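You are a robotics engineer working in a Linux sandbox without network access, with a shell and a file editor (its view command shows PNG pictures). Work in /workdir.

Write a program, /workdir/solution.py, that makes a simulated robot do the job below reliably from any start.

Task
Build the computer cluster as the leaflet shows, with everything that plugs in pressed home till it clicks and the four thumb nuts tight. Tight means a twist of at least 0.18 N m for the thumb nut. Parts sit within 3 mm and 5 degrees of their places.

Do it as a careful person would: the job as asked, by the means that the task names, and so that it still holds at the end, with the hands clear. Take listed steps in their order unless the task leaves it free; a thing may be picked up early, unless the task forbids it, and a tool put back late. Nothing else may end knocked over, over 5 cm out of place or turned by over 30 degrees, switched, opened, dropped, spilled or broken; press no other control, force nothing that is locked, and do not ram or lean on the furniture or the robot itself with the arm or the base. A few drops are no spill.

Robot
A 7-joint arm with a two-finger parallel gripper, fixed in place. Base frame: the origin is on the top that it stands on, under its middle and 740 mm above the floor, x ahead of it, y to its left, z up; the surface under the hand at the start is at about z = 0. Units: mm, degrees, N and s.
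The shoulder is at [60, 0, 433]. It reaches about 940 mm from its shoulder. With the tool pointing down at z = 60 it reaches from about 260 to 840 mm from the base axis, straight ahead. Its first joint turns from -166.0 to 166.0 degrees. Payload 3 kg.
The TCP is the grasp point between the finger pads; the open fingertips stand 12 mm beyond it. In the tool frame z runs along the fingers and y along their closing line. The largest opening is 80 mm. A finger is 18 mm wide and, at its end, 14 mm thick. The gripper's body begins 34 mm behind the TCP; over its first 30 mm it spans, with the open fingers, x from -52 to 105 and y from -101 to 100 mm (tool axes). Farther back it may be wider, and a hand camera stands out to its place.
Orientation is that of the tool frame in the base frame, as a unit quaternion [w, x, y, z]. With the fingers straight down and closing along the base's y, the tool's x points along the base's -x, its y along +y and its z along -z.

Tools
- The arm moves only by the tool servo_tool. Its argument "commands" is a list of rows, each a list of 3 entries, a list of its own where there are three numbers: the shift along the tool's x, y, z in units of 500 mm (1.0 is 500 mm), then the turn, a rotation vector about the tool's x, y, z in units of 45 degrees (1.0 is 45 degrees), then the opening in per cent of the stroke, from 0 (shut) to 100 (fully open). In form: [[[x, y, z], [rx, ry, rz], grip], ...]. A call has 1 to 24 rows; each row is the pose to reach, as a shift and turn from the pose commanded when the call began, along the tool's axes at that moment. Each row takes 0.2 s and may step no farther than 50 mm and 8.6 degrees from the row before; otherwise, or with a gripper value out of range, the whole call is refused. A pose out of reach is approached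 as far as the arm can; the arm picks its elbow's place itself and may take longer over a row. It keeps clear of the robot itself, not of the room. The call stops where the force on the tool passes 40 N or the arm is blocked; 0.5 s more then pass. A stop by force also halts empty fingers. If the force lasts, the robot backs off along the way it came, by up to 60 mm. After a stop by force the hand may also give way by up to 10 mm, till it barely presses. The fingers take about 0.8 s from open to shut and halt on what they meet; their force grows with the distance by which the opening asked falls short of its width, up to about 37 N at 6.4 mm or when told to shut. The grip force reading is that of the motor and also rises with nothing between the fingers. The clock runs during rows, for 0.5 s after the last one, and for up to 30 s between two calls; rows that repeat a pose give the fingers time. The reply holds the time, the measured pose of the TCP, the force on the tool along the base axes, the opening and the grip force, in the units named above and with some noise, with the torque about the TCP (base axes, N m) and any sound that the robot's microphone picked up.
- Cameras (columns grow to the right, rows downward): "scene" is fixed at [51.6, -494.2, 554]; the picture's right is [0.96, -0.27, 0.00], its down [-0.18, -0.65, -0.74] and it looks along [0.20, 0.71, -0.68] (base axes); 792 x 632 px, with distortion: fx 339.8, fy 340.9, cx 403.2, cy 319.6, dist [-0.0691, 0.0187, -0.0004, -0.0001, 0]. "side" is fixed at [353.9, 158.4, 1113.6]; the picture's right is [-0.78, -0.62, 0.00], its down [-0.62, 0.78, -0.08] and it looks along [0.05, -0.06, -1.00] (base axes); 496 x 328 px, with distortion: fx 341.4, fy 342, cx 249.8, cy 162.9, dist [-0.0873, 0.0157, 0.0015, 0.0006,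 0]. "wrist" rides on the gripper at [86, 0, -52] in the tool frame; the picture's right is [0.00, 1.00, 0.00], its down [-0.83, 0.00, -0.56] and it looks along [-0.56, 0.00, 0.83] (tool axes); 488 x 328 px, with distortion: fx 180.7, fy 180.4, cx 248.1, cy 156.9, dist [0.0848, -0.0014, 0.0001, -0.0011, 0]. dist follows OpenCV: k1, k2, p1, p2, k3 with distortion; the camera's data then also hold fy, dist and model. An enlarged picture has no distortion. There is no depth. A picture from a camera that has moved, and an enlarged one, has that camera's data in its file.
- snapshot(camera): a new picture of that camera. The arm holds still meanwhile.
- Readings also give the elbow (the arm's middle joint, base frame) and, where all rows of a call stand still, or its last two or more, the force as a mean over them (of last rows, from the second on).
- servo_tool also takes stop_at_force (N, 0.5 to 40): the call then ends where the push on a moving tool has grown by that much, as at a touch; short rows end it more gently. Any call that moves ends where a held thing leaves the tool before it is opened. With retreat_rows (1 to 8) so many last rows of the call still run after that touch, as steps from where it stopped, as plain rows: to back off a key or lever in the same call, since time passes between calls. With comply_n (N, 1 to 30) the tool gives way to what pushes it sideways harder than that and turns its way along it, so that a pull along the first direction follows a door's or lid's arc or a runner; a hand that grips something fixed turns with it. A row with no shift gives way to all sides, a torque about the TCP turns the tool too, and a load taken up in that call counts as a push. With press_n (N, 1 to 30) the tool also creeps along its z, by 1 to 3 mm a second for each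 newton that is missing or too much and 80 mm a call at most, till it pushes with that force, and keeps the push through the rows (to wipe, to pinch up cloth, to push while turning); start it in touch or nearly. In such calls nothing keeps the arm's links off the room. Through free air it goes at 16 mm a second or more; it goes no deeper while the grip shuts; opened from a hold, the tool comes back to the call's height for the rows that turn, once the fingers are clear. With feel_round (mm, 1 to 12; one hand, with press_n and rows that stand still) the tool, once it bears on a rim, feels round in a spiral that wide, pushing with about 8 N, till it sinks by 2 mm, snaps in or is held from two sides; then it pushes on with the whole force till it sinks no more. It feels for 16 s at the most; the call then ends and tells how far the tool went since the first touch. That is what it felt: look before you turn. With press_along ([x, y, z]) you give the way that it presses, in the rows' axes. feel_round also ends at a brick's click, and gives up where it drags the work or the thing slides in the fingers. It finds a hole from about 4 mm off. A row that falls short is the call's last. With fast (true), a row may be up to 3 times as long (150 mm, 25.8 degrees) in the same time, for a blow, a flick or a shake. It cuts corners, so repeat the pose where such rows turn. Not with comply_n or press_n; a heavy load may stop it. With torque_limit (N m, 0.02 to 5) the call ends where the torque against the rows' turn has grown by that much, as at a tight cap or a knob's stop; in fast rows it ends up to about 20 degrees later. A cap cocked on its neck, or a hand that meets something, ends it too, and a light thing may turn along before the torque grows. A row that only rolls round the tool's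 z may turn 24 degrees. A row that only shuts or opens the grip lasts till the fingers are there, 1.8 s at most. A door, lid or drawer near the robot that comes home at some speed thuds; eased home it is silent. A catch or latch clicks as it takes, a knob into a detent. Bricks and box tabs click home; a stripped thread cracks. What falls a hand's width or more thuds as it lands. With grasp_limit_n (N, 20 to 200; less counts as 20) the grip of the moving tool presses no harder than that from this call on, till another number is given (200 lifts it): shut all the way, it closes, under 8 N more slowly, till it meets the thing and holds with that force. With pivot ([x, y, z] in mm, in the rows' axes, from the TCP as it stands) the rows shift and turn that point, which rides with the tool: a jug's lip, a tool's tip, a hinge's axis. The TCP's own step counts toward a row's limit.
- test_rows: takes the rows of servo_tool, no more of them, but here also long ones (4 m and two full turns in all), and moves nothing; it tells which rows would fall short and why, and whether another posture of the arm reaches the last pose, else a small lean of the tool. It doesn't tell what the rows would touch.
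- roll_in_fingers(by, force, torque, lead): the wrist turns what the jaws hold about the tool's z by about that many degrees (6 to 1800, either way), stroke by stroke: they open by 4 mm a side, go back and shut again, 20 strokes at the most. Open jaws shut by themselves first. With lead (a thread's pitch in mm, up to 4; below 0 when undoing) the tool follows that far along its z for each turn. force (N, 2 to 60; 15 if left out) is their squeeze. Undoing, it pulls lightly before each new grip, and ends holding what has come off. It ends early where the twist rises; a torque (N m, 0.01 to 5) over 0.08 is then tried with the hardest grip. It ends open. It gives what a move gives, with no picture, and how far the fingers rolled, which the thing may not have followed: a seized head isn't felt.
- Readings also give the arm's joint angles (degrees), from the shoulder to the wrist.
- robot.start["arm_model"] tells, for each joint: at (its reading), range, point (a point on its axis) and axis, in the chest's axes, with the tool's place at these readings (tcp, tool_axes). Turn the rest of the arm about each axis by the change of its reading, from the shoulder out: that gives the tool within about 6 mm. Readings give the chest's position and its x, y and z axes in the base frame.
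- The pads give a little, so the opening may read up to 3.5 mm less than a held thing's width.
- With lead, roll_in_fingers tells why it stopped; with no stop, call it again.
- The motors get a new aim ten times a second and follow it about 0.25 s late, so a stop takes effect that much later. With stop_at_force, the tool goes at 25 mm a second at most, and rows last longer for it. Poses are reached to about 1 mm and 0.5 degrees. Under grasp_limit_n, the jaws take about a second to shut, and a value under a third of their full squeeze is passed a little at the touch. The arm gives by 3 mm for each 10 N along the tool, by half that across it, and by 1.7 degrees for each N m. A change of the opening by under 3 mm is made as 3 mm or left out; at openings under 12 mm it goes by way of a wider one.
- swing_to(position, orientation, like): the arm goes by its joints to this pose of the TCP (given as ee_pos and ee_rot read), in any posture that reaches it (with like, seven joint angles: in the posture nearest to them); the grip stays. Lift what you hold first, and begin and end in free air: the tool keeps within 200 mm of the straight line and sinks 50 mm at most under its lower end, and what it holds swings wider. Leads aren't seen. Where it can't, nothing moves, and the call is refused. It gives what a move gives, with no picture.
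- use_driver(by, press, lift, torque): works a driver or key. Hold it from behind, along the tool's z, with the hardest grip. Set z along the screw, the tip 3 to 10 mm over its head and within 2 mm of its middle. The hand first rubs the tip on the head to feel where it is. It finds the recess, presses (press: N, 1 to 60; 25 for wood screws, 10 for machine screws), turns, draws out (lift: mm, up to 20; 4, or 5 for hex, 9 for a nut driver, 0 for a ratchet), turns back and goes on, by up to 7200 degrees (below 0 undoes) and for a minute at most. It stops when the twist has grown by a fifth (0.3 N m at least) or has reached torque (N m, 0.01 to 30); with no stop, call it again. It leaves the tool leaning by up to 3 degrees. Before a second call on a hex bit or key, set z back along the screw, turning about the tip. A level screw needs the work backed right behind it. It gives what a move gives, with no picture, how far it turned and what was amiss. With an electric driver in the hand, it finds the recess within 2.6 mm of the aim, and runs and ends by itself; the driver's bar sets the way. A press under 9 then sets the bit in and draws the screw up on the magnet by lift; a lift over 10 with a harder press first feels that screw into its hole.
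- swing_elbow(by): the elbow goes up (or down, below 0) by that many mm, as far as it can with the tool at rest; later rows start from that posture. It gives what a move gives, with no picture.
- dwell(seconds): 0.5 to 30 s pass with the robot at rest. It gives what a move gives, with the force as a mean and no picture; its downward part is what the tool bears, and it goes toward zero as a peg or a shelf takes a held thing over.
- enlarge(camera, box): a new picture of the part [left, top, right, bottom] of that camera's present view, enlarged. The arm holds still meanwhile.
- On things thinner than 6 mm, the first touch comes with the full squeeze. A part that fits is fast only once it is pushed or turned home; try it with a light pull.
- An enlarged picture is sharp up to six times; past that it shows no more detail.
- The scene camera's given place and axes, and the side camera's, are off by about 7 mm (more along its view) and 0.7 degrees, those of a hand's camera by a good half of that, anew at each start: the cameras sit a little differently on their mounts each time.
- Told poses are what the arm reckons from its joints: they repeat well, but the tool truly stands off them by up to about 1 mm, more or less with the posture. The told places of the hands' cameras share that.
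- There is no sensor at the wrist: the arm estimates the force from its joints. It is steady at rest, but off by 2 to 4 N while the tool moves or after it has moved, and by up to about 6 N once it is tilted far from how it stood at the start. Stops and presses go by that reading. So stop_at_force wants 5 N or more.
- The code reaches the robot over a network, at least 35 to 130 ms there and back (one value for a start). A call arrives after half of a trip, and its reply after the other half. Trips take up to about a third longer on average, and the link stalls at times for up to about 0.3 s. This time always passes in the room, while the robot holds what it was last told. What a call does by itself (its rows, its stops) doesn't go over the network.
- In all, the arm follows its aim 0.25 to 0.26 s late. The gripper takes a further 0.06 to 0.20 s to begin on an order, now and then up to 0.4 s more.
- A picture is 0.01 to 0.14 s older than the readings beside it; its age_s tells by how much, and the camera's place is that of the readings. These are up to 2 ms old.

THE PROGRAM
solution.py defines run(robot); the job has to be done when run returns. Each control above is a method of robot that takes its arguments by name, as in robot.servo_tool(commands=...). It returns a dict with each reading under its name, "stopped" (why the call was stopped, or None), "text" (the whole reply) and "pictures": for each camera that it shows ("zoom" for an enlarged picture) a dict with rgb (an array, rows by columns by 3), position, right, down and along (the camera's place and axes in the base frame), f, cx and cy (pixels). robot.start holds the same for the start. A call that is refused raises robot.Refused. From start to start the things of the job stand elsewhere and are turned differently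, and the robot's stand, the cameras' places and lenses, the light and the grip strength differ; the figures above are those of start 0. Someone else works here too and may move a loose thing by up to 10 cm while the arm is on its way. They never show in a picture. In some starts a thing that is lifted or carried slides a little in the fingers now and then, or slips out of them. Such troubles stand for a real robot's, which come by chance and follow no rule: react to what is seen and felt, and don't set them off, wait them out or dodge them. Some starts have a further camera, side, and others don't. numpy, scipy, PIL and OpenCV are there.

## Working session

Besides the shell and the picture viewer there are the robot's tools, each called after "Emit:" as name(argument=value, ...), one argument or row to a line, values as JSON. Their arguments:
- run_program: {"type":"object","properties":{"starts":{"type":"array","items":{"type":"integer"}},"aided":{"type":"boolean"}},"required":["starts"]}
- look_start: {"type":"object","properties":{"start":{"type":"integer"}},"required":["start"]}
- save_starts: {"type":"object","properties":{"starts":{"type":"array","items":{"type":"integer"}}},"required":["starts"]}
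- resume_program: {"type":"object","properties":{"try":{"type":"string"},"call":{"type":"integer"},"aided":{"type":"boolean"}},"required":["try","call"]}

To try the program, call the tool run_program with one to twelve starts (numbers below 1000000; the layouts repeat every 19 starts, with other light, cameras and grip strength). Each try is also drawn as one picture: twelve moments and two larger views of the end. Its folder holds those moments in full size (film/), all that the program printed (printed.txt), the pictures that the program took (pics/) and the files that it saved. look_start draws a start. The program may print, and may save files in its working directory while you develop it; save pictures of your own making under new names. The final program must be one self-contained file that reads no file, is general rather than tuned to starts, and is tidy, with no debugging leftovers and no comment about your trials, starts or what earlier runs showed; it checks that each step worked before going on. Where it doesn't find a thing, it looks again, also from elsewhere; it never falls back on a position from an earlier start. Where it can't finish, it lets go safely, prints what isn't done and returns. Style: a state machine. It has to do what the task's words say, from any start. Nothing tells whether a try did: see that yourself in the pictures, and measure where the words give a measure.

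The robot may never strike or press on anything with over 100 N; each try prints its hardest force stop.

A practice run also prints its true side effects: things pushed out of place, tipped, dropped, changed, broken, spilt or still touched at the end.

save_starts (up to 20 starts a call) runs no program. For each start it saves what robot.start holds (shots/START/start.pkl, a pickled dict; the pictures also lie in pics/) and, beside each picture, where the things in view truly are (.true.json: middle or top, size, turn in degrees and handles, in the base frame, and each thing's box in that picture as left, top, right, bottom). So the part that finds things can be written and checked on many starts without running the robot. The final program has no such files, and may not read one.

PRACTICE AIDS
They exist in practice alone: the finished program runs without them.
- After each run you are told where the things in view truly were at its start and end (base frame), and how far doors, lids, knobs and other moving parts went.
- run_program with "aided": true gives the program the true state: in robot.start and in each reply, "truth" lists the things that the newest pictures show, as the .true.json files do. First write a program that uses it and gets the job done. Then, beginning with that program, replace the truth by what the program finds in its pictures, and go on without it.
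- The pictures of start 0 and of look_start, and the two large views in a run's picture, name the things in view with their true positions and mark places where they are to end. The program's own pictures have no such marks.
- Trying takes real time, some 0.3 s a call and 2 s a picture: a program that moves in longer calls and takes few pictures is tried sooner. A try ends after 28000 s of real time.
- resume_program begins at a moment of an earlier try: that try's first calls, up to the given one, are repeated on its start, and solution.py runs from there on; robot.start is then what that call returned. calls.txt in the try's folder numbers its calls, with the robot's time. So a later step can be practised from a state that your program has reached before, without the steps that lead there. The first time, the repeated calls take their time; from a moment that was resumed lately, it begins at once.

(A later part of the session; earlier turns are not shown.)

```bash
cd /workdir/dev; cat p8_eyes.py
```

```text
# ----------------------------------------------------------------------------- going and looking

class Worker(Arm):
    """The arm in its room: it gets about and looks at things."""

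    def __init__(self, robot):
        super().__init__(robot)
        self.room, self.white, self.absent = Room(self.chain), None, []
        self.load, self.imprint, self.width = None, None, 0.0

    def rise_to_air(self):
        rise = self.room.headroom(self.tool, self.opening, self.load)
        if rise:
            self.glide(moved(self.tool, rise * EZ), 15)
            self.check_load()

    def travel(self, goal, q):
        """Goes to a pose of the tool in some posture: straight up into free air, across by the joints, and straight down."""
        self.rise_to_air()
        drop = self.room.headroom(goal, self.opening, self.load)
        high = moved(goal, drop * EZ)
        q = self.room.bent(q, [high])[0] if drop else q
        stops = self.room.route(self.q, q, self.opening, self.load)
        log('   travel', drop, stops and len(stops))
        for stop, tool in [(stop, self.chain.tool(stop)) for stop in (stops or [])[:-1]] + [(q, high)]:
            there = stops is not None and self.swing(tool, stop)
            self.check_load()
            if not there:
                self.room.refused = np.vstack([self.room.refused, stop])
                raise Fault("the arm did not get through")
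        if drop and self.glide(goal, 15, stop_at_force=12)["stopped"]:
            raise Fault("the hand met something")

    def check_load(self):
        if self.load and self.opening < self.width - 4:
            raise Fault(f"the {self.load[0].kind} is not in the fingers")

    def picture(self, pixel, zoom):
        view = super().picture(pixel, zoom)
        view.prepare(self.white, self.room.hidden)
        return view

    def survey(self, station, tiles, places, reach=640):
        """Pictures of some places from high above a station, out to some reach; tiles of them fill the camera's width."""
        views, size = [], np.array(self.lens["rgb"].shape[1::-1])
        out = (station - self.chain.shoulder) * [1, 1, 0]
        eye = self.chain.shoulder * [1, 1, 0] + unit(out) * np.clip(np.linalg.norm(out), 330, 520) + 530 * EZ
        tools = [pointing(0 * EZ, heading(out) + roll) for roll in (-95, 0, 95)]
        tools = np.array([moved(tool, eye - (tool @ self.seat)[:3, 3]) for tool in tools])
        tools = tools[np.argsort(np.linalg.norm(tools[:, :3, 0] - self.tool[:3, 0], axis=1))]
        places = places[~self.room.hidden(places, eye) & (np.linalg.norm((places - eye)[:, :2], axis=1) < reach)]
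        pixels = np.array([self.pixel(places, tool) for tool in tools])
        aside = np.abs(pixels / size - [0.5, 0.4]).max(-1)
        for tool, row in zip(tools, aside):
            row += hand_at(STROKE).hides(carry(inverse(tool), places), self.seat[:3, 3], 4)
        covered = aside.min(0) > 0.5
        for k, tool in enumerate(tools):
            (q,), (cost,) = self.room.follow([[tool]], self.q)
            if cost == np.inf or (~covered & (aside.argmin(0) == k)).sum() < 3:
                continue
            self.travel(tool, q)
            for tile in lattice(*(spread(0, end, end / tiles) for end in size)):
                seen = (np.abs(pixels[k] - tile) <= size / tiles / 2).all(1) & (aside[k] < 1)
                if (seen & ~covered & (aside.argmin(0) == k)).sum() > 2:
                    views.append(self.picture(tile, 0.94 * tiles))
                    covered |= seen
        return views

    def look_round(self, points, height, count):
        """Pictures of some points from several sides, the TCP about height away from them."""
        middle, views = points.mean(0), []
        tools = np.array([moved(lean @ pointing(height * EZ, yaw), middle) for lean in LEANS for yaw in range(0, 360, 45)])
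        tools = tools[self.room.air(tools, self.opening, self.load) > 15]
        eyes = (tools @ self.seat)[:, :3, 3]
        cost = np.array([6 * self.room.hidden(points, eye).mean() for eye in eyes]) + 3 * (1 + tools[:, 2, 2])
        for _ in range(count):
            q, effort = self.room.follow(tools[:, None], self.q)
            best = np.argmin(cost + effort)
            if cost[best] + effort[best] == np.inf:
                raise Fault("no place to look from")
            self.travel(tools[best], q[best])
            views.append(self.picture_of(points))
            cost += np.array([max(0, 36 - angle(eye - middle, eyes[best] - middle)) / 6 for eye in eyes])
        return views

    def calibrate(self, board):
        """Finds how the camera sits on its mount, from pictures of the board."""
        model, views = board.model, self.look_round(board.corners, 250, 4) + self.look_round(board.corners, 150, 4)
        for reach in (10.0, 3.0, 1.5):
            marks, fits = model.corners * [0.6, 0.6, 1], []
            for view in views:
                at = polish(model, board.at, [view], (reach / 2,) * 3 + (0.01, 0.01, reach / 5), 0.4 * reach) if reach > 5 else board.at
                at, support = fit(model, at, [view], (30, 30, 30, 1, 1, 30), min(reach, 4))
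                fits.append((view.project(carry(at, marks)), support / view.scale(board.middle)))

            def errors(x):
                at, rows = board.at @ untwist(x[6:]), []
                for view, (pixels, weight) in zip(views, fits):
                    view.aim(untwist(x[:6]))
                    rows += list(weight * (view.project(carry(at, marks)) - pixels).ravel())
                return np.r_[rows, x[:6] / [20, 20, 20, 2, 2, 2], 0.5 * carry(at, model.corners[::2])[:, 2]]

            x = least_squares(errors, np.r_[twist(self.mount), np.zeros(6)], loss="soft_l1", f_scale=0.2).x
            miss = np.median(np.abs(errors(x)))
            self.mount, board.at = untwist(x[:6]), board.at @ untwist(x[6:])
        log('calib', x[:6], miss, np.array([w * v.scale(board.middle) for v, (_, w) in zip(views, fits)]))
        return miss < 0.4

    def find(self, wanted, views, rests=1, places=None):
        """Adds to the room the things of some kinds that these pictures show; one that was absent is the same again."""
        room, places = self.room, places or self.room.places
        for view in views:
            view.discount(room.things)
        plates = [] if set(wanted) & set(FURNITURE) else room.things
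        found = hunt(wanted, rests, lambda step: grounded(places(step), plates), views, room.things)
        for new in found:
            thing = next((old for old in self.absent if old.kind == new.kind), new)
            self.absent = [old for old in self.absent if old is not thing]
            room.things.append(thing)
            sides = HALF_TURNS if thing.kind in ("base", "deck") else [UPRIGHT]
            room.shift(thing, min((new.at @ side for side in sides), key=lambda at: apart(at, thing.at)[1]))
            thing.score, thing.doubt = new.score, DOUBT
        return found

    def look_closely(self, thing):
        """Measures a thing anew from near by. Gives whether it is still about where it was believed to be."""
        kind, model, others = thing.kind, thing.model, self.room.but(thing)
        if kind in FURNITURE:
            views = self.look_round(thing.corners, 200, 3)
            scatter = (4, 4, 2, 1.5, 1.5, 2) if thing.loose else (5, 5, 0.01, 0.01, 0.01, 2.5)
        else:
            views = self.look_round(thing.middle + lattice([-1, 1], [-1, 1], [0]) * (model.radius + 12), 125, 2)
            scatter = (3, 3, 3, 5, 5, 5)
        for view in views:
            view.discount(others)
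        if thing.site:
            at, support = fit(model, thing.at, views, (3, 3, 1, 1, 1, 2) if thing.loose else (9, 9, 1, 0.3, 0.3, 5), 3, self.room.near(thing, 20))
            keep(f'close {kind}', views, [Thing(kind, at)])
            log('close in site', kind, round(support, 2), twist(inverse(thing.at) @ at))
            if support > (0.5 if thing.loose else 0.62):
                self.room.shift(thing, at)
                thing.doubt = 0.0
                return True
            thing.site = None if thing.loose else thing.site
        found = judged(kind, polish(model, thing.at, views, scatter, 2, lambda poses: oddness(kind, poses)), views, others)
        if found.score < SURE and thing.loose:
            found = best_of([found, recognise(kind, rests_of(kind), thing.middle, views, others)])
        keep(f'close {kind}', views, [found])
        log('close', kind, found.middle, round(found.score, 2), 'moved', np.array(apart(thing.at, found.at)), 'up', found.at[2])
        if found.score < (FAIR if thing.loose else 0.4):
            return False
        self.room.shift(thing, levelled(found))
        thing.doubt, thing.score = 0.0, max(found.score, SURE)
        return True

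    def match(self, thing, view, spot, doubt, reach=2.5, aside=0.0):
        """The pose of a thing that best fits one picture round a spot, and how well; it may lie some mm aside."""
        if self.load:
            self.load[0].at = self.tool @ inverse(self.load[1])
        covers = [other for other in self.room.but(thing) if other.distance(np.linspace(view.eye, spot, 5)).min() < 80]
        frame = pose(spot, thing.at[:3, :3] if thing.kind in FURNITURE else AXES)
        at, support = fit(thing.model, thing.at, [view], doubt, reach, covers, frame)
        for offset in lattice([-aside, 0, aside], [-aside, 0, aside], [0]):
            if offset.any() and support < 0.55:
                other, better = fit(thing.model, moved(thing.at, offset), [view], doubt, reach, covers, frame)
                at, support = (other, better) if better > support + 0.08 else (at, support)
        keep(f'glance {thing.kind}', [view], [Thing(thing.kind, at)] + ([self.load[0]] if self.load else []))
        log('glance', thing.kind, round(support, 2), carry(at @ inverse(thing.at), spot) - spot, twist(inverse(thing.at) @ at)[3:])
        return at, support

    def glance(self, thing, doubt):
        """The same, for a new picture of the whole thing from where the hand is."""
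        return self.match(thing, self.picture_of(thing.corners), thing.middle, doubt)

    def load_picture(self):
        """A picture of the thing in the hand."""
        self.check_load()
        thing, grip = self.load
        thing.at = self.tool @ inverse(grip)
        view = self.picture_of(thing.corners)
        view.prepare(self.white, None)
        return view

    def note_load(self, view, covers=(), doubt=0.4):
        """Measures how the thing lies between the fingers, and notes how it looks there."""
        thing, before = self.load[0], self.load[0].at
        thing.at, support = fit(thing.model, thing.at, [view], doubt * np.array([1, 0.5, 1, 1, 3, 1]), 1.2, covers, self.tool)
        self.load, self.imprint = (thing, inverse(thing.at) @ self.tool), Imprint(thing.model, thing.at, view, covers)
        keep(f'note {thing.kind}', [view], [thing])
        log('note', thing.kind, round(support, 2), twist(inverse(self.tool) @ thing.at @ inverse(before) @ self.tool), self.opening)

    def track_load(self, view=None):
        """Follows the thing between the fingers. Gives whether it has slid; if it can't be followed it is in doubt."""
        view, thing = view or self.load_picture(), self.load[0]
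        before, corners = thing.at, thing.corners
        at, likeness = self.imprint.find(thing.at, view)
        if likeness > 0.4:
            thing.at, self.load = at, (thing, inverse(at) @ self.tool)
        slid = np.linalg.norm(thing.corners - corners, axis=1).max() > 1.5 or (likeness <= 0.4 and not thing.doubt)
        thing.doubt = thing.doubt if likeness > 0.4 else DOUBT
        keep(f'load {thing.kind}', [view], [thing])
        log('load', thing.kind, round(likeness, 2), twist(inverse(self.tool) @ thing.at @ inverse(before) @ self.tool)[[0, 2, 4]], self.opening, 'SLID' * int(slid))
        return slid
```

```bash
cd /workdir/dev; cat p9_job.py
```

```text
# ----------------------------------------------------------------------------- the job

STOCK = [{"deck": 1}, {"base": 1}, {"card tray": 1}, {"power tray": 1}, *({colour: 1} for colour in CARD_COLOURS),
         {"nut": 4}, {"fuse": 1}, {"drive": 4, "power": 1}, {"spacer": 4}]
SPACER_FOOT = BOARD_SEAT + BOARD_TOP
DECK_FOOT = SPACER_FOOT + 60
NUT_FOOT = DECK_FOOT + DECK_TOP
STATIONS = [[(x, -170) for x in (300, 0, -300)], [(x, -330) for x in (-450, -150, 150, 450)], [(x, 0) for x in (480, 280, -280, -480)]]
LOOKOUTS = [(400, 100, 0), (350, -250, 0), (250, 400, 0)]
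PITCH, THREAD_START, RUN_DOWN, TIGHT = 1.0, 7.0, 1500, 0.22
ROLL_READING = "joints allow a turn about the tool's z of"
PATIENCE = 60
NUDGES = [(0, 0), (0.8, 0.8), (-0.8, -0.8), (0.8, -0.8), (-0.8, 0.8)]


def leaflet_steps(room):
    """The steps in their order, each a list of a kind of part and its site."""
    def socket(kind, place):
        return kind, Site("goal", board, shift(*place, SOCKET_TOP) @ alike(kind), -MODELS[kind].lo[2])

    def on_studs(kind, at):
        return kind, Site("goal", base, at @ alike(kind), STUD_TOP - at[2, 3], roll=15 * (kind == "nut"))

    (base,), (board,) = room.of("base"), room.of("board")
    side = max(HALF_TURNS, key=lambda side: (base.at @ side)[:, 1] @ room.table[:, 1])
    return [[on_studs("board", side @ shift(z=BOARD_SEAT))],
            [socket(colour, place) for colour, place in CARD_SOCKETS.items()],
            [socket("drive", place) for place in DRIVE_SOCKETS],
            [socket("fuse", FUSE_SOCKET)], [socket("power", POWER_SOCKET)],
            [on_studs("spacer", shift(*stud, SPACER_FOOT)) for stud in STUDS],
            [on_studs("deck", shift(z=DECK_FOOT))],
            [on_studs("nut", shift(*stud, NUT_FOOT)) for stud in STUDS]]


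class Builder(Worker):
    """The state machine. Each state is a method that gives the next one."""

    def __init__(self, robot):
        super().__init__(robot)
        self.steps, self.thing, self.goals, self.move, self.stop = [], None, [], None, None
        self.calibrated, self.first_views, self.lost, self.flaws = False, [], [], []
        self.surveys, self.searches, self.attempts, self.troubles, self.balks = 0, 0, 0, 0, Counter()

    def run(self, state):
        while state:
            mark(self, state)
            try:
                state = state()
            except (Fault, self.robot.Refused) as fault:
                log('FAULT', fault)
                self.troubles += 1
                state = self.recover if self.troubles < PATIENCE + 20 else None
        self.report()

    # --- learning where things are

    def rise(self):
        self.glide(moved(self.tool, 100 * EZ))
        return self.choose

    def balance(self, views):
        self.white = table_colour(views)
        for view in views:
            view.prepare(self.white, self.room.hidden)
        return views

    def find_leaflet(self):
        """The leaflet shows where the table is."""
        self.first_views = self.survey(np.array(LOOKOUTS[self.troubles % len(LOOKOUTS)]), 2, self.room.places(25), 2000)
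        if not self.first_views or not self.find({"leaflet": 1}, self.balance(self.first_views)):
            raise Fault("the leaflet was not seen")
        return self.choose

    def survey_table(self):
        """Pictures of the whole table, from other stations each time."""
        stations = STATIONS[self.surveys % len(STATIONS)]
        self.surveys += 1
        return [view for station in stations for view in self.survey(carry(self.room.table, [*station, 0]), 5, self.room.places(25))]

    def take_stock(self):
        """Finds the board, calibrates the camera on it, and then finds all the rest."""
        self.room.things = self.room.of("stand", "leaflet")
        views = self.balance(self.survey_table())
        if not self.find({"board": 1}, views) or not self.calibrate(*self.room.of("board")):
            raise Fault("the board was not seen well")
        self.calibrated = True
        for view in views + self.first_views:
            view.aim(self.mount)
        leaflet, = self.room.of("leaflet")
        for _ in range(2):
            leaflet.at = judged("leaflet", leaflet.at, self.first_views, []).at
            log('leaflet', leaflet.at[:3, 3], heading(leaflet.at[:, 0]), judged("leaflet", leaflet.at, self.first_views, []).score)
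        leaflet.doubt, self.first_views = DOUBT / 2, []
        for wanted in STOCK:
            self.find(wanted, views, 2 if "spacer" in wanted else 1)
        return self.choose

    def missing(self):
        """How many things of each kind aren't known."""
        return sum(map(Counter, STOCK), Counter(board=1)) - Counter(thing.kind for thing in self.room.things)

    def search_table(self):
        self.searches += 1
        views = self.survey_table()
        for kind, count in self.missing().items():
            self.find({kind: count}, views, len(rests_of(kind)))
        return self.choose

    def search_near(self):
        """Looks for a thing round where it was last. One that is fixed and doesn't show elsewhere is still there."""
        def places(step):
            found = self.room.places(step)
            return found[np.linalg.norm((found - middle)[:, :2], axis=1) < 190]

        thing = self.lost[-1]
        middle, aside = thing.middle, 90 * unit(np.cross(EZ, thing.middle - self.chain.shoulder))
        views = [view for station in (middle - aside, middle + aside) for view in self.survey(station, 5, places(25))]
        self.lost.pop()
        keep(f'near {thing.kind}', views, [thing])
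        if not self.find({thing.kind: 1}, views, len(rests_of(thing.kind)), places) and not thing.loose:
            self.absent.remove(thing)
            self.room.things.append(thing)
            thing.doubt = 0.0
        return self.choose

    def lose(self, thing):
        """Takes a thing out of the room. If it was really seen there, it will be looked for near by."""
        self.room.things.remove(thing)
        self.absent.append(thing)
        self.lost += [thing] * int(thing.score > FAIR or not thing.loose)
        self.troubles += 1

    def inspect(self):
        if not self.look_closely(self.thing):
            self.lose(self.thing)
        return self.choose

    # --- deciding

    def open_sites(self):
        """For each step that is not done, what is left of it."""
        filled = [thing.site for thing in self.room.things + self.absent]
        return [left for step in self.steps for left in [[(kind, site) for kind, site in step if site not in filled]] if left]

    def choose(self):
        """Finds what to do next: to look for something, or to move a part of the present step or what is in its way."""
        room = self.room
        if self.steps and not self.open_sites() or self.troubles > PATIENCE:
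            return self.finish
        if not self.calibrated:
            return self.take_stock if room.of("leaflet") else self.find_leaflet
        if self.lost:
            return self.search_near
        self.thing = next((thing for thing in room.things if thing.loose and thing.score < 0.55), None)
        if self.thing:
            return self.inspect
        if self.missing() and self.surveys < 2:
            return self.search_table
        if room.of("base") and room.of("board"):
            self.steps = self.steps or leaflet_steps(room)
            parts = [thing for thing in room.of(*dict(self.open_sites()[0])) if thing.loose]
            parts.sort(key=lambda part: (len(part.failed) // 2, not part.site, len(room.over(part)), -part.moves, part.doubt, -part.score))
            state = next(filter(None, map(self.prepare, parts)), None)
            if state:
                return state
        if self.missing() and self.searches < len(STATIONS):
            return self.search_table
        self.thing = next((thing for thing in room.things if thing.doubt and thing.kind not in ("stand", "leaflet")), None)
        return self.inspect if self.thing else self.push

    def push(self):
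        """Slides a part that can't be taken where it lies some way aside."""
        wanted = dict(self.open_sites()[0]) if self.steps else {}
        for self.thing in [thing for thing in self.room.of(*wanted) if thing.loose and not thing.site and thing.moves < 6]:
            path, q = plan_push(self.room, self.thing, self.q) or (None, None)
            if q is not None:
                self.thing.moves += 1
                self.set_jaws(0)
                self.travel(path[0], q)
                if not self.glide(path[2], 10, stop_at_force=8)["stopped"]:
                    self.glide(path[-1], 5, stop_at_force=10)
                    self.thing.at = moved(self.thing.at, 0.9 * (self.tool - path[2])[:3, 3])
                self.glide(moved(self.tool, 0.15 * (path[2] - path[-1])[:3, 3] + HOVER * EZ), 15)
                self.distrust([self.thing, *self.room.near(self.thing, 20)])
                return self.choose
        return self.uncover

    def uncover(self):
        """While something is missing, moves the things that lie highest, as it may be under them."""
        covers = [thing for thing in self.room.things if thing.loose and not thing.moves and not thing.site and self.missing()]
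        covers.sort(key=lambda thing: -np.sort(thing.corners[:, 2])[3])
        state = next(filter(None, (self.prepare(thing, aside=True) for thing in covers[:4])), None)
        self.searches = len(STATIONS) - 1
        return state or self.finish

    def prepare(self, thing, waiting=(), aside=False):
        """The state that gets a thing on its way, or first deals with what hinders that. None if there is none."""
        room, waiting = self.room, (*waiting, thing)
        if thing.doubt:
            self.thing = thing
            return self.inspect
        for other in room.over(thing):
            state = other not in waiting and self.prepare(other, waiting)
            if state:
                return state
        goals = [] if aside else [site for kind, site in self.open_sites()[0] if kind == thing.kind][:1]
        while len(waiting) < 7:
            move = next_move(room, thing, goals, self.q, waiting)
            if not move:
                break
            host = move.stops[1].site.host
            if host and room.uppermost(host).doubt:
                return self.prepare(room.uppermost(host))
            blockers = [other for stop in move.stops for other in stop.blockers]
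            if not blockers:
                self.thing, self.goals, self.move = thing, goals, move
                return self.pick
            state = self.prepare(blockers[0], waiting)
            if state:
                return state
            waiting += (blockers[0],)
        return None

    # --- moving a thing

    def hover(self, at, grip, height):
        tool = at @ grip
        return moved(tool, way_up(tool) * height)

    def pick(self):
        thing, (_, grip, self.width, (start, self.stop)) = self.thing, self.move
        log('PICK', thing.kind, describe(self.move))
        thing.at, self.attempts = start.at, 0
        thing.failed.append(grip)
        self.set_jaws(self.width + 2 * PLAY)
        self.travel(self.hover(thing.at, grip, HOVER), start.q)
        at, support = self.glance(thing, (2, 2, 0.3, 0.3, 0.3, 2))
        if support < 0.33 or np.linalg.norm(carry(at, thing.model.middle) - thing.middle) > 3.5:
            raise Fault(f"the {thing.kind} is not where it was")
        self.settle(self.hover(at, grip, 22), stop_at_force=10)
        if self.glide(at @ grip, rest=1, stop_at_force=10)["stopped"] and apart(self.tool, at @ grip)[0] > 1.5:
            raise Fault("the fingers met something")
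        off = twist(inverse(at @ grip) @ self.tool)
        log('at grip', off)
        self.set_jaws(0)
        self.distrust(self.room.near(thing, 4))
        thing.site, self.load = None, (thing, grip @ untwist(off * [1, 0, 1, 0, 1, 0]))
        if abs(self.opening - self.width + 1) > 3:
            raise Fault(f"the fingers did not close on the {thing.kind}")
        self.note_load(self.load_picture(), self.room.near(thing, 10), 0.05)
        return self.lift

    def lift(self):
        self.glide(moved(self.tool, way_up(self.tool) * HOVER), 10)
        view = self.load_picture()
        slid = self.track_load(view)
        self.note_load(view)
        return self.replan if slid else self.bring

    def distrust(self, things):
        for thing in things:
            thing.doubt = DOUBT if thing.loose else thing.doubt

    def replan(self):
        """Finds where the thing in the hand can go as it is held now; after some attempts it is only put down."""
        thing, grip = self.load
        self.attempts += 1
        sure = not any(self.room.uppermost(site.host).doubt for site in self.goals)
        goals = self.goals if sure and self.attempts < 5 and self.troubles <= PATIENCE else []
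        move = next_move(self.room, thing, goals, self.q, self.room.things, Grips([grip], [self.width], [0.0], [0]))
        if not move or self.attempts > 7:
            self.stop = Stop(Site("table", None, []), moved(thing.at, -thing.corners[:, 2].min() * EZ), self.q, [])
            return self.put_down
        self.stop, = move.stops
        log('REPLAN', thing.kind, describe(move))
        return self.bring

    def bring(self):
        site = self.stop.site
        self.travel(self.hover(self.stop.at, self.load[1], site.depth + HOVER), self.stop.q)
        if site.host:
            return self.align
        return self.replan if self.track_load() and self.attempts < 7 else self.put_down

    def put_down(self):
        thing, grip = self.load
        if not self.glide(self.hover(self.stop.at, grip, 8), 20, stop_at_force=8)["stopped"]:
            self.glide(self.hover(self.stop.at, grip, -0.5), 2, stop_at_force=6)
        thing.moves += 1
        return self.release

    def align(self):
        """Closes in on the site, with the load and the host in the same camera's view."""
        room, thing, site = self.room, self.load[0], self.stop.site
        plate, doubt = room.uppermost(site.host), (1.5, 1.5, 0.4, 0.1, 0.1, 0.5)
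        local = min(site.local, key=lambda local: np.abs(site.host.at @ local - self.stop.at).sum())
        span = np.maximum(thing.model.hi - thing.model.middle, 30) + 10
        for height in (25, 4):
            self.settle(site.host.at @ local @ shift(z=site.depth + height) @ self.load[1], stop_at_force=10)
            if self.track_load():
                return self.replan
            around = carry(site.host.at @ local, lattice([-span[0], span[0]], [-span[1], span[1]], [0, site.depth]))
            view, spot = self.picture_of(around), around.mean(0)
            if height > 20:
                at, support = self.match(plate, view, spot, doubt, aside=4)
                if support < 0.48 and self.balks[site] < 2:
                    self.balks[site] += 1
                    plate.doubt = DOUBT
                    raise Fault(f"the {plate.kind} is not where it was")
                room.shift(plate, at if support > 0.4 else plate.at)
            if height < 20 or plate is not site.host:
                at, support = self.match(site.host, view, spot, doubt, 1.5)
                room.shift(site.host, at if support > 0.4 else site.host.at)
        self.stop = self.stop._replace(at=site.host.at @ local)
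        return self.insert

    def standoff(self):
        """How high the load is above its site."""
        log('   standoff', twist(inverse(self.stop.at) @ self.tool @ inverse(self.load[1])), self.reply['force'])
        return (inverse(self.stop.at) @ self.tool @ inverse(self.load[1]))[2, 3]

    def clicked(self):
        return any(sound in self.reply.get("heard", "") for sound in ("snap", "click"))

    def insert(self):
        """Lowers the load into its site, feels for the opening if it meets the rim, and presses a plug home."""
        (thing, grip), site = self.load, self.stop.site
        plug, plate = site.use == "goal" and thing.kind in PLUGS, thing.kind in FURNITURE
        rim = site.depth - 1.2 if plug else THREAD_START if thing.kind == "nut" else 1.5
        seat = self.stop.at @ shift(*NUDGES[self.attempts % len(NUDGES) * plate])
        down = (-seat[:3, 2] @ self.tool[:3, :3]).tolist()
        self.settle(seat @ shift(z=site.depth + 2) @ grip, stop_at_force=10)
        self.glide(seat @ grip, 2, stop_at_force=6)
        self.check_load()
        if plate and rim < self.standoff() < site.depth - 7:
            self.wait(24, press_n=8, press_along=down)
        if not plate and self.standoff() > rim:
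            self.wait(4, press_n=28 if plug else 10, feel_round=3, press_along=down)
            log('felt', self.reply.get('the tool went since the first touch'))
        for force in (26, 30) * plug:
            if not self.clicked() and -2 < self.standoff() < site.depth:
                self.wait(12, press_n=force, press_along=down)
        self.check_load()
        home = self.clicked() if plug else self.standoff() < rim + 0.5
        if site.use == "holder":
            self.track_load()
        if not home or thing.doubt:
            self.glide(moved(self.tool, (site.depth + 30) * EZ), 5)
            self.room.uppermost(site.host).doubt = DOUBT * (self.attempts > 1)
            raise Fault(f"the {thing.kind} did not go in")
        thing.site = site
        return self.tighten if thing.kind == "nut" else self.release

    def roll_room(self, way):
        """How far the hand can roll, one way or the other."""
        limit, q, roll = np.max(way * np.array(self.reply.get(ROLL_READING, (90, -90)))), self.q[None], 0
        things = [thing for thing in self.room.things if thing.root is not self.load[0].root]
        while roll + 15 <= min(limit, 265):
            tool = (self.tool @ turn(EZ, way * (roll + 10)))[None]
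            q = self.chain.solve(tool, q, 3)[0]
            gaps = self.room.hand_gaps(tool, self.width + 2 * PLAY, things, 12)
            if min(self.room.arm_gap(q)[0] - 3, gaps.pop(None)[0] + 12, *(gap[0] - 3 for gap in gaps.values())) < 0:
                break
            roll += 10
        return way * roll

    def tighten(self):
        """Screws the nut down, stroke by stroke, till three in a row meet the twist at once."""
        turned, stalls = 0.0, 0
        for _ in range(90):
            stroke = self.roll_room(1)
            gained = self.roll(stroke, np.clip(self.standoff(), 0, stroke / 360 * PITCH), torque_limit=TIGHT)
            turned, stalls = turned + gained, stalls + 1 if self.reply["stopped"] and gained < 25 else 0
            log('stroke', stroke, round(gained), round(turned), stalls, self.reply['torque'][2])
            if stalls > 2 and turned > RUN_DOWN or turned > 3 * RUN_DOWN:
                break
            if stalls > 2:
                self.set_jaws(self.width + 2 * PLAY)
                self.roll(self.roll_room(1))
                self.set_jaws(0)
                turned += self.roll(self.roll_room(-1))
                continue
            self.set_jaws(self.width + 2 * PLAY)
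            self.roll(self.roll_room(-1))
            self.set_jaws(0)
            self.check_load()
        self.flaws += ["a thumb nut did not come tight"] * (stalls < 3)
        return self.release

    def release(self):
        (thing, grip), site = self.load, self.stop.site
        thing.at, self.load = self.stop.at if thing.site else self.tool @ inverse(grip), None
        self.set_jaws(self.width + 2 * site.play)
        log('opened', twist(inverse(self.stop.at @ grip) @ self.tool)[:3], self.reply['force'])
        self.glide(moved(self.tool, way_up(self.tool) * (site.depth + HOVER)), 15)
        thing.doubt = DOUBT if thing.loose or thing.kind in FURNITURE else 0.0
        if site.use == "holder":
            thing.at = thing.at @ shift(z=-DROP)
            at, support = self.glance(thing, (1.5, 1.5, 0.5, 1, 1, 2))
            thing.at, thing.doubt = (at, 0.0) if support > 0.5 else (thing.at, DOUBT)
        if site.host and self.attempts < 4:
            thing.failed, self.searches = thing.failed[:-1], 0
        return self.choose

    def recover(self):
        """Backs away, and distrusts what was known of the thing in work."""
        if self.load and abs(self.opening - self.width + 1) > 3:
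            thing, grip = self.load
            thing.at, thing.site, self.load = self.tool @ inverse(grip), None, None
            self.lose(thing)
            self.distrust(other for other in self.room.things if other.distance(thing.middle * [1, 1, 0]) < 60)
            self.set_jaws(max(self.opening, self.width) + 2 * PLAY)
        self.rise_to_air()
        if self.load:
            self.track_load()
            return self.replan
        self.distrust([self.thing] if self.thing else [])
        return self.choose

    def finish(self):
        self.rise_to_air()

    def report(self):
        left = Counter(kind for step in self.open_sites() for kind, _ in step)
        flaws = self.flaws + [f"{count} x {kind} not built in" for kind, count in left.items()]
        flaws += ["the board or the base was not found"] * (not self.steps)
        print("Not done: " + "; ".join(flaws) if flaws else "The cluster is built.")


def run(robot):
    builder = Builder(robot)
    builder.run(builder.rise)
```

```bash
cd /workdir/dev; cat p5_room.py p7_arm.py
```

```text
# ----------------------------------------------------------------------------- room to move

FAR, AIR = 30.0, 22.0  # gaps that don't matter, and those that swings keep
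COLUMN = 100.0  # the robot keeps its hand this far from its first axis
TABLE, WALL = (1250.0, 750.0), 230.0  # the leaflet stands in the table's middle, this far from the wall
DOWN = pose(axes=np.diag([-1.0, 1.0, -1.0]))


def pointing(place, yaw, tilt=0.0):
    """A pose of the tool, fingers down, whose camera looks towards yaw; tilt raises its gaze."""
    return moved(turn(EZ, yaw) @ DOWN @ turn(EY, -tilt), place)


class Room:
    """The things round the robot, and the room that they leave it."""

    def __init__(self, chain):
        self.chain, self.things, self.refused = chain, [Thing("stand", UPRIGHT)], np.zeros((0, 7))

    def of(self, *kinds):
        return [thing for thing in self.things if thing.kind in kinds]

    def but(self, *skipped):
        return [thing for thing in self.things if thing not in skipped]

    def near(self, thing, gap):
        """The other things that come within some gap of a thing."""
        return [other for other in self.but(thing) if other.distance(carry(thing.at, thing.model.shell[::5])).min() < gap]

    def uppermost(self, host):
        """The last plate that was built onto a host, or the host itself."""
        plates = [plate for kind in ("deck", "board") for plate in self.of(kind) if plate.site and plate.root is host.root]
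        return (plates + [host])[0]

    def shift(self, thing, at):
        """Gives a thing a new pose; what it carries or is built into goes along."""
        change = at @ inverse(thing.at)
        for other in self.things:
            if other is thing or other.root is thing.root and not (thing.site and thing.loose):
                other.at = change @ other.at

    @property
    def table(self):
        """The table's frame: from the middle of the leaflet's lower edge, y towards the wall."""
        at = self.of("leaflet")[0].at
        return flat(*at[:2, 3], 0, heading(at[:, 0]))

    def on_table(self, points):
        return carry(inverse(self.table), points) if self.of("leaflet") else 0 * points

    def wall_gap(self, points):
        return WALL - self.on_table(points)[..., 1]

    def places(self, step, margin=0):
        """Places all over the part of the table that the arm can reach."""
        places = lattice(np.arange(-50, 1000, step), np.arange(-900, 900, step), [0.0])
        x, y, _ = self.on_table(places).T
        reach = np.linalg.norm((places - self.chain.shoulder)[:, :2], axis=1)
        inside = np.minimum(TABLE[0] / 2 - np.abs(x), TABLE[1] / 2 - np.abs(y - WALL + TABLE[1] / 2))
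        return places[(inside > margin) & (reach < 900) & (reach > 90)]

    def hand_gaps(self, tools, opening, things, far=FAR):
        """How near the hand comes in each pose to each thing that is not far; None stands for the wall and the robot."""
        hand, backs = hand_at(round(opening, 1)), inverse(tools)
        corners = carry(tools, hand.corners)
        balls = hand.distance(carry(backs, np.vstack([self.chain.trunk] + [thing.middle for thing in things]))).T
        trunk = balls[:Chain.TRUNK] - self.chain.radii[:Chain.TRUNK, None]
        column = np.linalg.norm((corners - self.chain.shoulder)[..., :2], axis=-1) - COLUMN
        gaps = {None: np.minimum(np.minimum(self.wall_gap(corners), column).min(1), trunk.min(0)).clip(None, FAR)}
        lo, hi = corners.min(1) - far, corners.max(1) + far
        for thing, distances in zip(things, balls[Chain.TRUNK:]):
            rows = distances < thing.model.radius + far
            if rows.any():
                points = carry(thing.at, thing.model.shell)
                rows &= ((points.max(0) > lo) & (points.min(0) < hi)).all(1)
            if rows.any():
                points = points[((points > lo[rows].min(0)) & (points < hi[rows].max(0))).all(1)]
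                gaps[thing] = np.full(len(tools), FAR)
                gaps[thing][rows] = np.minimum(hand.distance(carry(backs[rows], points)).min(1, initial=FAR),
                                               thing.distance(corners[rows]).min(1))
        return gaps

    def load_gaps(self, model, poses, things, far=FAR):
        """The same for a thing in the hand."""
        points = carry(poses, model.shell[::1 + len(model.shell) // 400])
        lo, hi = points.min(1) - far, points.max(1) + far
        gaps = {None: self.wall_gap(points).min(1).clip(None, FAR)}
        for thing in things:
            rows = ((thing.corners.max(0) > lo) & (thing.corners.min(0) < hi)).all(1)
            if rows.any():
                gaps[thing] = np.full(len(poses), FAR)
                gaps[thing][rows] = thing.distance(points[rows]).min(1).clip(None, FAR)
                if model.radius > 100:
                    studs = carry(inverse(poses[rows]) @ thing.at, thing.model.shell[::3])
                    gaps[thing][rows] = np.minimum(gaps[thing][rows], model.distance(studs).min(1))
        return gaps

    def arm_gap(self, q):
        """How near the arm's links come to anything, in each posture."""
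        balls, radii = self.chain.balls(q)[:, Chain.TRUNK:], self.chain.radii[Chain.TRUNK:]
        gap = np.minimum(balls[..., 2], self.wall_gap(balls))
        for thing in self.of("stand", "leaflet", "base"):
            gap = np.minimum(gap, thing.distance(balls))
        trunk = np.linalg.norm(balls[:, 3:, None] - self.chain.trunk, axis=-1) - self.chain.radii[:Chain.TRUNK]
        gap[:, 3:] = np.minimum(gap[:, 3:], trunk.min(-1))
        return (gap - radii).min(1)

    def allowed(self, q):
        """Which postures are unlike those that the robot has refused."""
        return (np.abs(q[:, None] - self.refused).max(-1) > 6).all(-1)

    def air(self, tools, opening, load):
        """The room all round the hand and its load (a thing and the tool's pose in its frame), in each pose."""
        things = self.but(load and load[0])
        gaps = self.hand_gaps(tools, opening, things)
        gaps = [gaps.pop(None) + 17, *gaps.values(), lowest(tools, hand_at(round(opening, 1)).corners)]
        if load:
            model, poses = load[0].model, tools @ inverse(load[1])
            gaps += [*self.load_gaps(model, poses, things).values(), lowest(poses, model.corners)]
        return np.min(gaps, axis=0)

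    def headroom(self, tool, opening, load):
        """How far the tool has to rise to be in free air."""
        rises = np.arange(0, 150, 15)
        air = self.air(np.array([moved(tool, rise * EZ) for rise in rises]), opening, load)
        return rises[np.argmax(air > min(air.max() - 4, AIR))]

    def air_at(self, q, opening, load):
        return np.minimum(self.air(self.chain.tool(q), opening, load), self.arm_gap(q) + 12)

    def swing_is_free(self, a, b, least, opening, load):
        """Whether the arm can go straight by its joints from one posture to another; least is the air due at both ends."""
        corners = hand_at(STROKE).corners
        corners = np.vstack([corners, carry(inverse(load[1]), load[0].model.corners)]) if load else corners
        length = np.linalg.norm(np.diff(carry(self.chain.tool(np.linspace(a, b, 9)), corners), axis=0), axis=2).max(1).sum()
        way = np.linspace(0, length, 3 + int(length / 20))
        due = np.minimum(np.minimum(least[0] + 0.1 * way, least[1] + 0.1 * way[::-1]), AIR)
        return (self.air_at(np.linspace(a, b, len(way)), opening, load) >= due).all()

    def refuges(self, q):
        """Postures like this one, ever farther out in the free air."""
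        tool = self.chain.tool(q)
        out = unit((tool[:3, 3] - self.chain.shoulder) * [1, 1, 0])
        goals = [moved(tool, 35 * EZ), moved(tool, 80 * EZ), moved(tool, 70 * out)]
        goals += [self.midway(tool, z) for z in (tool[2, 3] + 10, 200, 340)]
        return [*self.bent(q, goals), *self.chain.eased([q - [0, 22, 0, 0, 0, 0, 0], np.r_[heading(out), HOME[1:6], q[6]]])]

    def midway(self, tool, height):
        """The tool's pose, moved to some height and to a handy distance from the robot."""
        out = (tool[:3, 3] - self.chain.shoulder) * [1, 1, 0]
        return moved(tool, unit(out) * np.clip(np.linalg.norm(out), 380, 560) - out + (height - tool[2, 3]) * EZ)

    def bent(self, q, goals):
        return self.chain.eased(self.chain.solve(np.array(goals), np.tile(q, (len(goals), 1)), 15)[0])

    def route(self, a, b, opening, load):
        """The postures by way of which the arm gets from a to b, or None. A load is kept low."""
        @lru_cache(maxsize=None)
        def free(i, k):
            return self.swing_is_free(stops[i], stops[k], least[[i, k]], opening, load)

        low = self.chain.tool(np.array([a, b]))[:, 2, 3].min()
        between = [stop for q in np.linspace(a, b, 5)[1:-1]
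                   for stop in self.bent(q, [self.midway(self.chain.tool(q), low + rise) for rise in (10, 60, 130)])]
        stops = np.array(self.refuges(a) + between + self.refuges(b))
        stops = np.array([a, *stops[self.allowed(stops) & (self.air_at(stops, opening, load) > AIR)], b])
        least = self.air_at(stops, opening, load) - 4
        heights = lowest(self.chain.tool(stops) @ inverse(load[1]), load[0].model.corners).clip(0) if load else 0 * stops[:, 0]
        lengths = np.linalg.norm((stops[:, None] - stops) * [1, 1, 1, 1, 0.5, 0.5, 0.2], axis=-1)
        lengths = 20 + lengths * (1 + ((heights[:, None] + heights) / 140) ** 2)
        while True:
            onward, way = dijkstra(lengths, indices=len(stops) - 1, return_predecessors=True)[1], [0]
            while onward[way[-1]] >= 0:
                way.append(onward[way[-1]])
            edges = list(zip(way, way[1:]))
            blocked = next((edge for edge in edges if not free(*edge)), None)
            if not blocked:
                return [q for i, k in edges for q in self.chain.legs(stops[i], stops[k])] if edges else None
            lengths[blocked] = lengths[blocked[::-1]] = 0

    def follow(self, paths, near):
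        """For each path of the tool the best posture at its start from which the arm follows it, and its cost."""
        paths = np.array(paths)
        starts, good = self.chain.postures(paths[:, 0], near)
        shape, q, good = good.shape, starts.reshape(-1, 7), good.ravel()
        cost = self.chain.strain(q)[0] + np.abs(q - near).max(1) / 200
        good &= self.allowed(q)
        for k in range(paths.shape[1]):
            q, there = self.chain.solve(np.repeat(paths[:, k], shape[1], 0), q, 4)
            good &= there & (self.chain.margin(q) > 3) & (self.arm_gap(q) > 5)
        cost = np.where(good, cost + self.chain.strain(q)[0], np.inf).reshape(shape)
        return starts[np.arange(len(paths)), cost.argmin(1)], cost.min(1)

    def over(self, thing):
        """The loose things that lie on a thing."""
        back, found = inverse(thing.at), []
        for other in self.but(thing):
            if other.loose and thing.distance(other.middle) < other.model.radius + 20:
                points = carry(other.at, other.model.shell)
                points = points[thing.distance(points) > 1]
                above = [thing.model.hides(carry(back, points + aside), carry(back, thing.middle - 1e5 * EZ))
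                         for aside in 1.5 * lattice([-1, 1], [-1, 1], [0])]
                found += [other] * int(np.all(above, axis=0).sum() > 2)
        return found

    def hidden(self, points, eye, things=()):
        """Which points the leaflet, the stand, the robot's trunk or some more things hide from an eye."""
        sight = unit(eye - points)[:, None]
        way = self.chain.trunk - points[:, None]
        behind = (np.linalg.norm(np.cross(way, sight), axis=-1) < self.chain.radii[:Chain.TRUNK]) & ((way * sight).sum(-1) > 0)
        behind = behind.any(1)
        for thing in [*self.of("stand", "leaflet"), *things]:
            back = inverse(thing.at)
            behind |= thing.model.hides(carry(back, points), carry(back, eye))
        return behind


# ----------------------------------------------------------------------------- the robot's controls

class Fault(Exception):
    """A step did not work."""


class Arm:
    """Sends the robot its orders and keeps its last readings."""

    def __init__(self, robot):
        self.robot, self.chain, self.grip = robot, Chain(robot.start), 100.0
        self.read(robot.start)
        self.lens = robot.start["pictures"]["wrist"]
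        self.mount = np.eye(4)
        self.seat = inverse(self.tool) @ camera_of(self.lens)
        self.still = True

    def read(self, reply):
        w, x, y, z = reply["ee_rot"]
        self.tool = pose(reply["ee_pos"], Rotation.from_quat([x, y, z, w]).as_matrix())
        self.q, self.opening = np.array(reply["joint angles"]), reply["grip_width"]
        self.reply, self.still = reply, False
        return reply

    def rows(self, twists, **how):
        commands = [[(v[:3] / 500).tolist(), (v[3:] / 45).tolist(), self.grip] for v in np.array(twists, float)]
        return self.read(self.robot.servo_tool(commands=commands, **how))

    def step(self, way, pace=40.0, rest=0, **how):
        """Moves straight by a twist in the tool's frame, pace mm to a row, and rests for some rows."""
        count = np.ceil(max(np.linalg.norm(way[:3]) / pace, np.linalg.norm(way[3:]) / min(8, pace / 2), 1))
        count = int(min(count, 24 - rest))
        return self.rows([way * min(k / count, 1) for k in range(1, count + rest + 1)], **how)

    def glide(self, goal, pace=40.0, rest=0, **how):
        return self.step(twist(inverse(self.tool) @ goal), pace, rest, **how)

    def settle(self, goal, **how):
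        """Moves to a pose, and corrects what the servo leaves of the way."""
        for _ in range(3):
            if np.all(np.array(apart(self.tool, goal)) < (0.15, 0.12)) or self.glide(goal, 20, 1, **how)["stopped"]:
                break

    def roll(self, degrees, advance=0.0, **how):
        """Turns the hand about its own axis while it advances along it. Gives how far it turned."""
        before, count = self.tool, int(np.ceil(abs(degrees) / 23)) or 1
        self.rows([np.array([0, 0, advance, 0, 0, degrees]) * k / count for k in range(1, count + 1)], **how)
        return (heading((inverse(before) @ self.tool)[:, 0]) - degrees / 2 + 180) % 360 - 180 + degrees / 2

    def wait(self, rows=1, **how):
        return self.rows(np.zeros((rows, 6)), **how)

    def set_jaws(self, opening, **how):
        self.grip = float(np.clip(100 * opening / STROKE, 0, 100))
        self.wait(2, **how)

    def swing(self, goal, q, splits=3):
        """Goes by the joints to a pose in a posture; a swing that is refused is tried in halves. Gives whether it went."""
        x, y, z, w = Rotation.from_matrix(goal[:3, :3]).as_quat()
        try:
            self.read(self.robot.swing_to(position=goal[:3, 3].tolist(), orientation=[w, x, y, z], like=q.tolist()))
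        except self.robot.Refused:
            middle = (self.q + q) / 2
            return splits > 0 and self.swing(self.chain.tool(middle), middle, splits - 1) and self.swing(goal, q, splits - 1)
        return not self.reply["stopped"] and apart(self.tool, goal)[0] < 10

    def pixel(self, points, tool):
        """Where points show in the camera's plain picture."""
        c = carry(inverse(tool @ self.seat @ self.mount), points)
        ray = c[..., :2] / np.maximum(c[..., 2:], 1)
        bulge = 1 + self.lens["dist"][0] * (ray * ray).sum(-1, keepdims=True)
        return ray * bulge * self.lens["f"] + [self.lens["cx"], self.lens["cy"]]

    def picture(self, pixel, zoom):
        """An enlarged picture round a pixel of the plain one."""
        if not self.still:
            self.wait()
        size = np.array(self.lens["rgb"].shape[1::-1])
        half = size / np.clip(zoom, 1.05, 6) / 2
        middle = np.clip(pixel, half, size - half)
        box = np.r_[middle - half, middle + half].round().astype(int).tolist()
        reply = self.robot.enlarge(camera="wrist", box=box)
        self.still = True
        return View(reply["pictures"]["zoom"], self.tool, self.opening, self.seat, self.mount)

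    def picture_of(self, points):
        """The closest picture that holds all these points."""
        pixels, size = self.pixel(points, self.tool), self.lens["rgb"].shape[1::-1]
        lo, hi = np.clip(pixels.min(0), 0, size), np.clip(pixels.max(0), 0, size)
        return self.picture((lo + hi) / 2, (size / (hi - lo + 6)).min())
```

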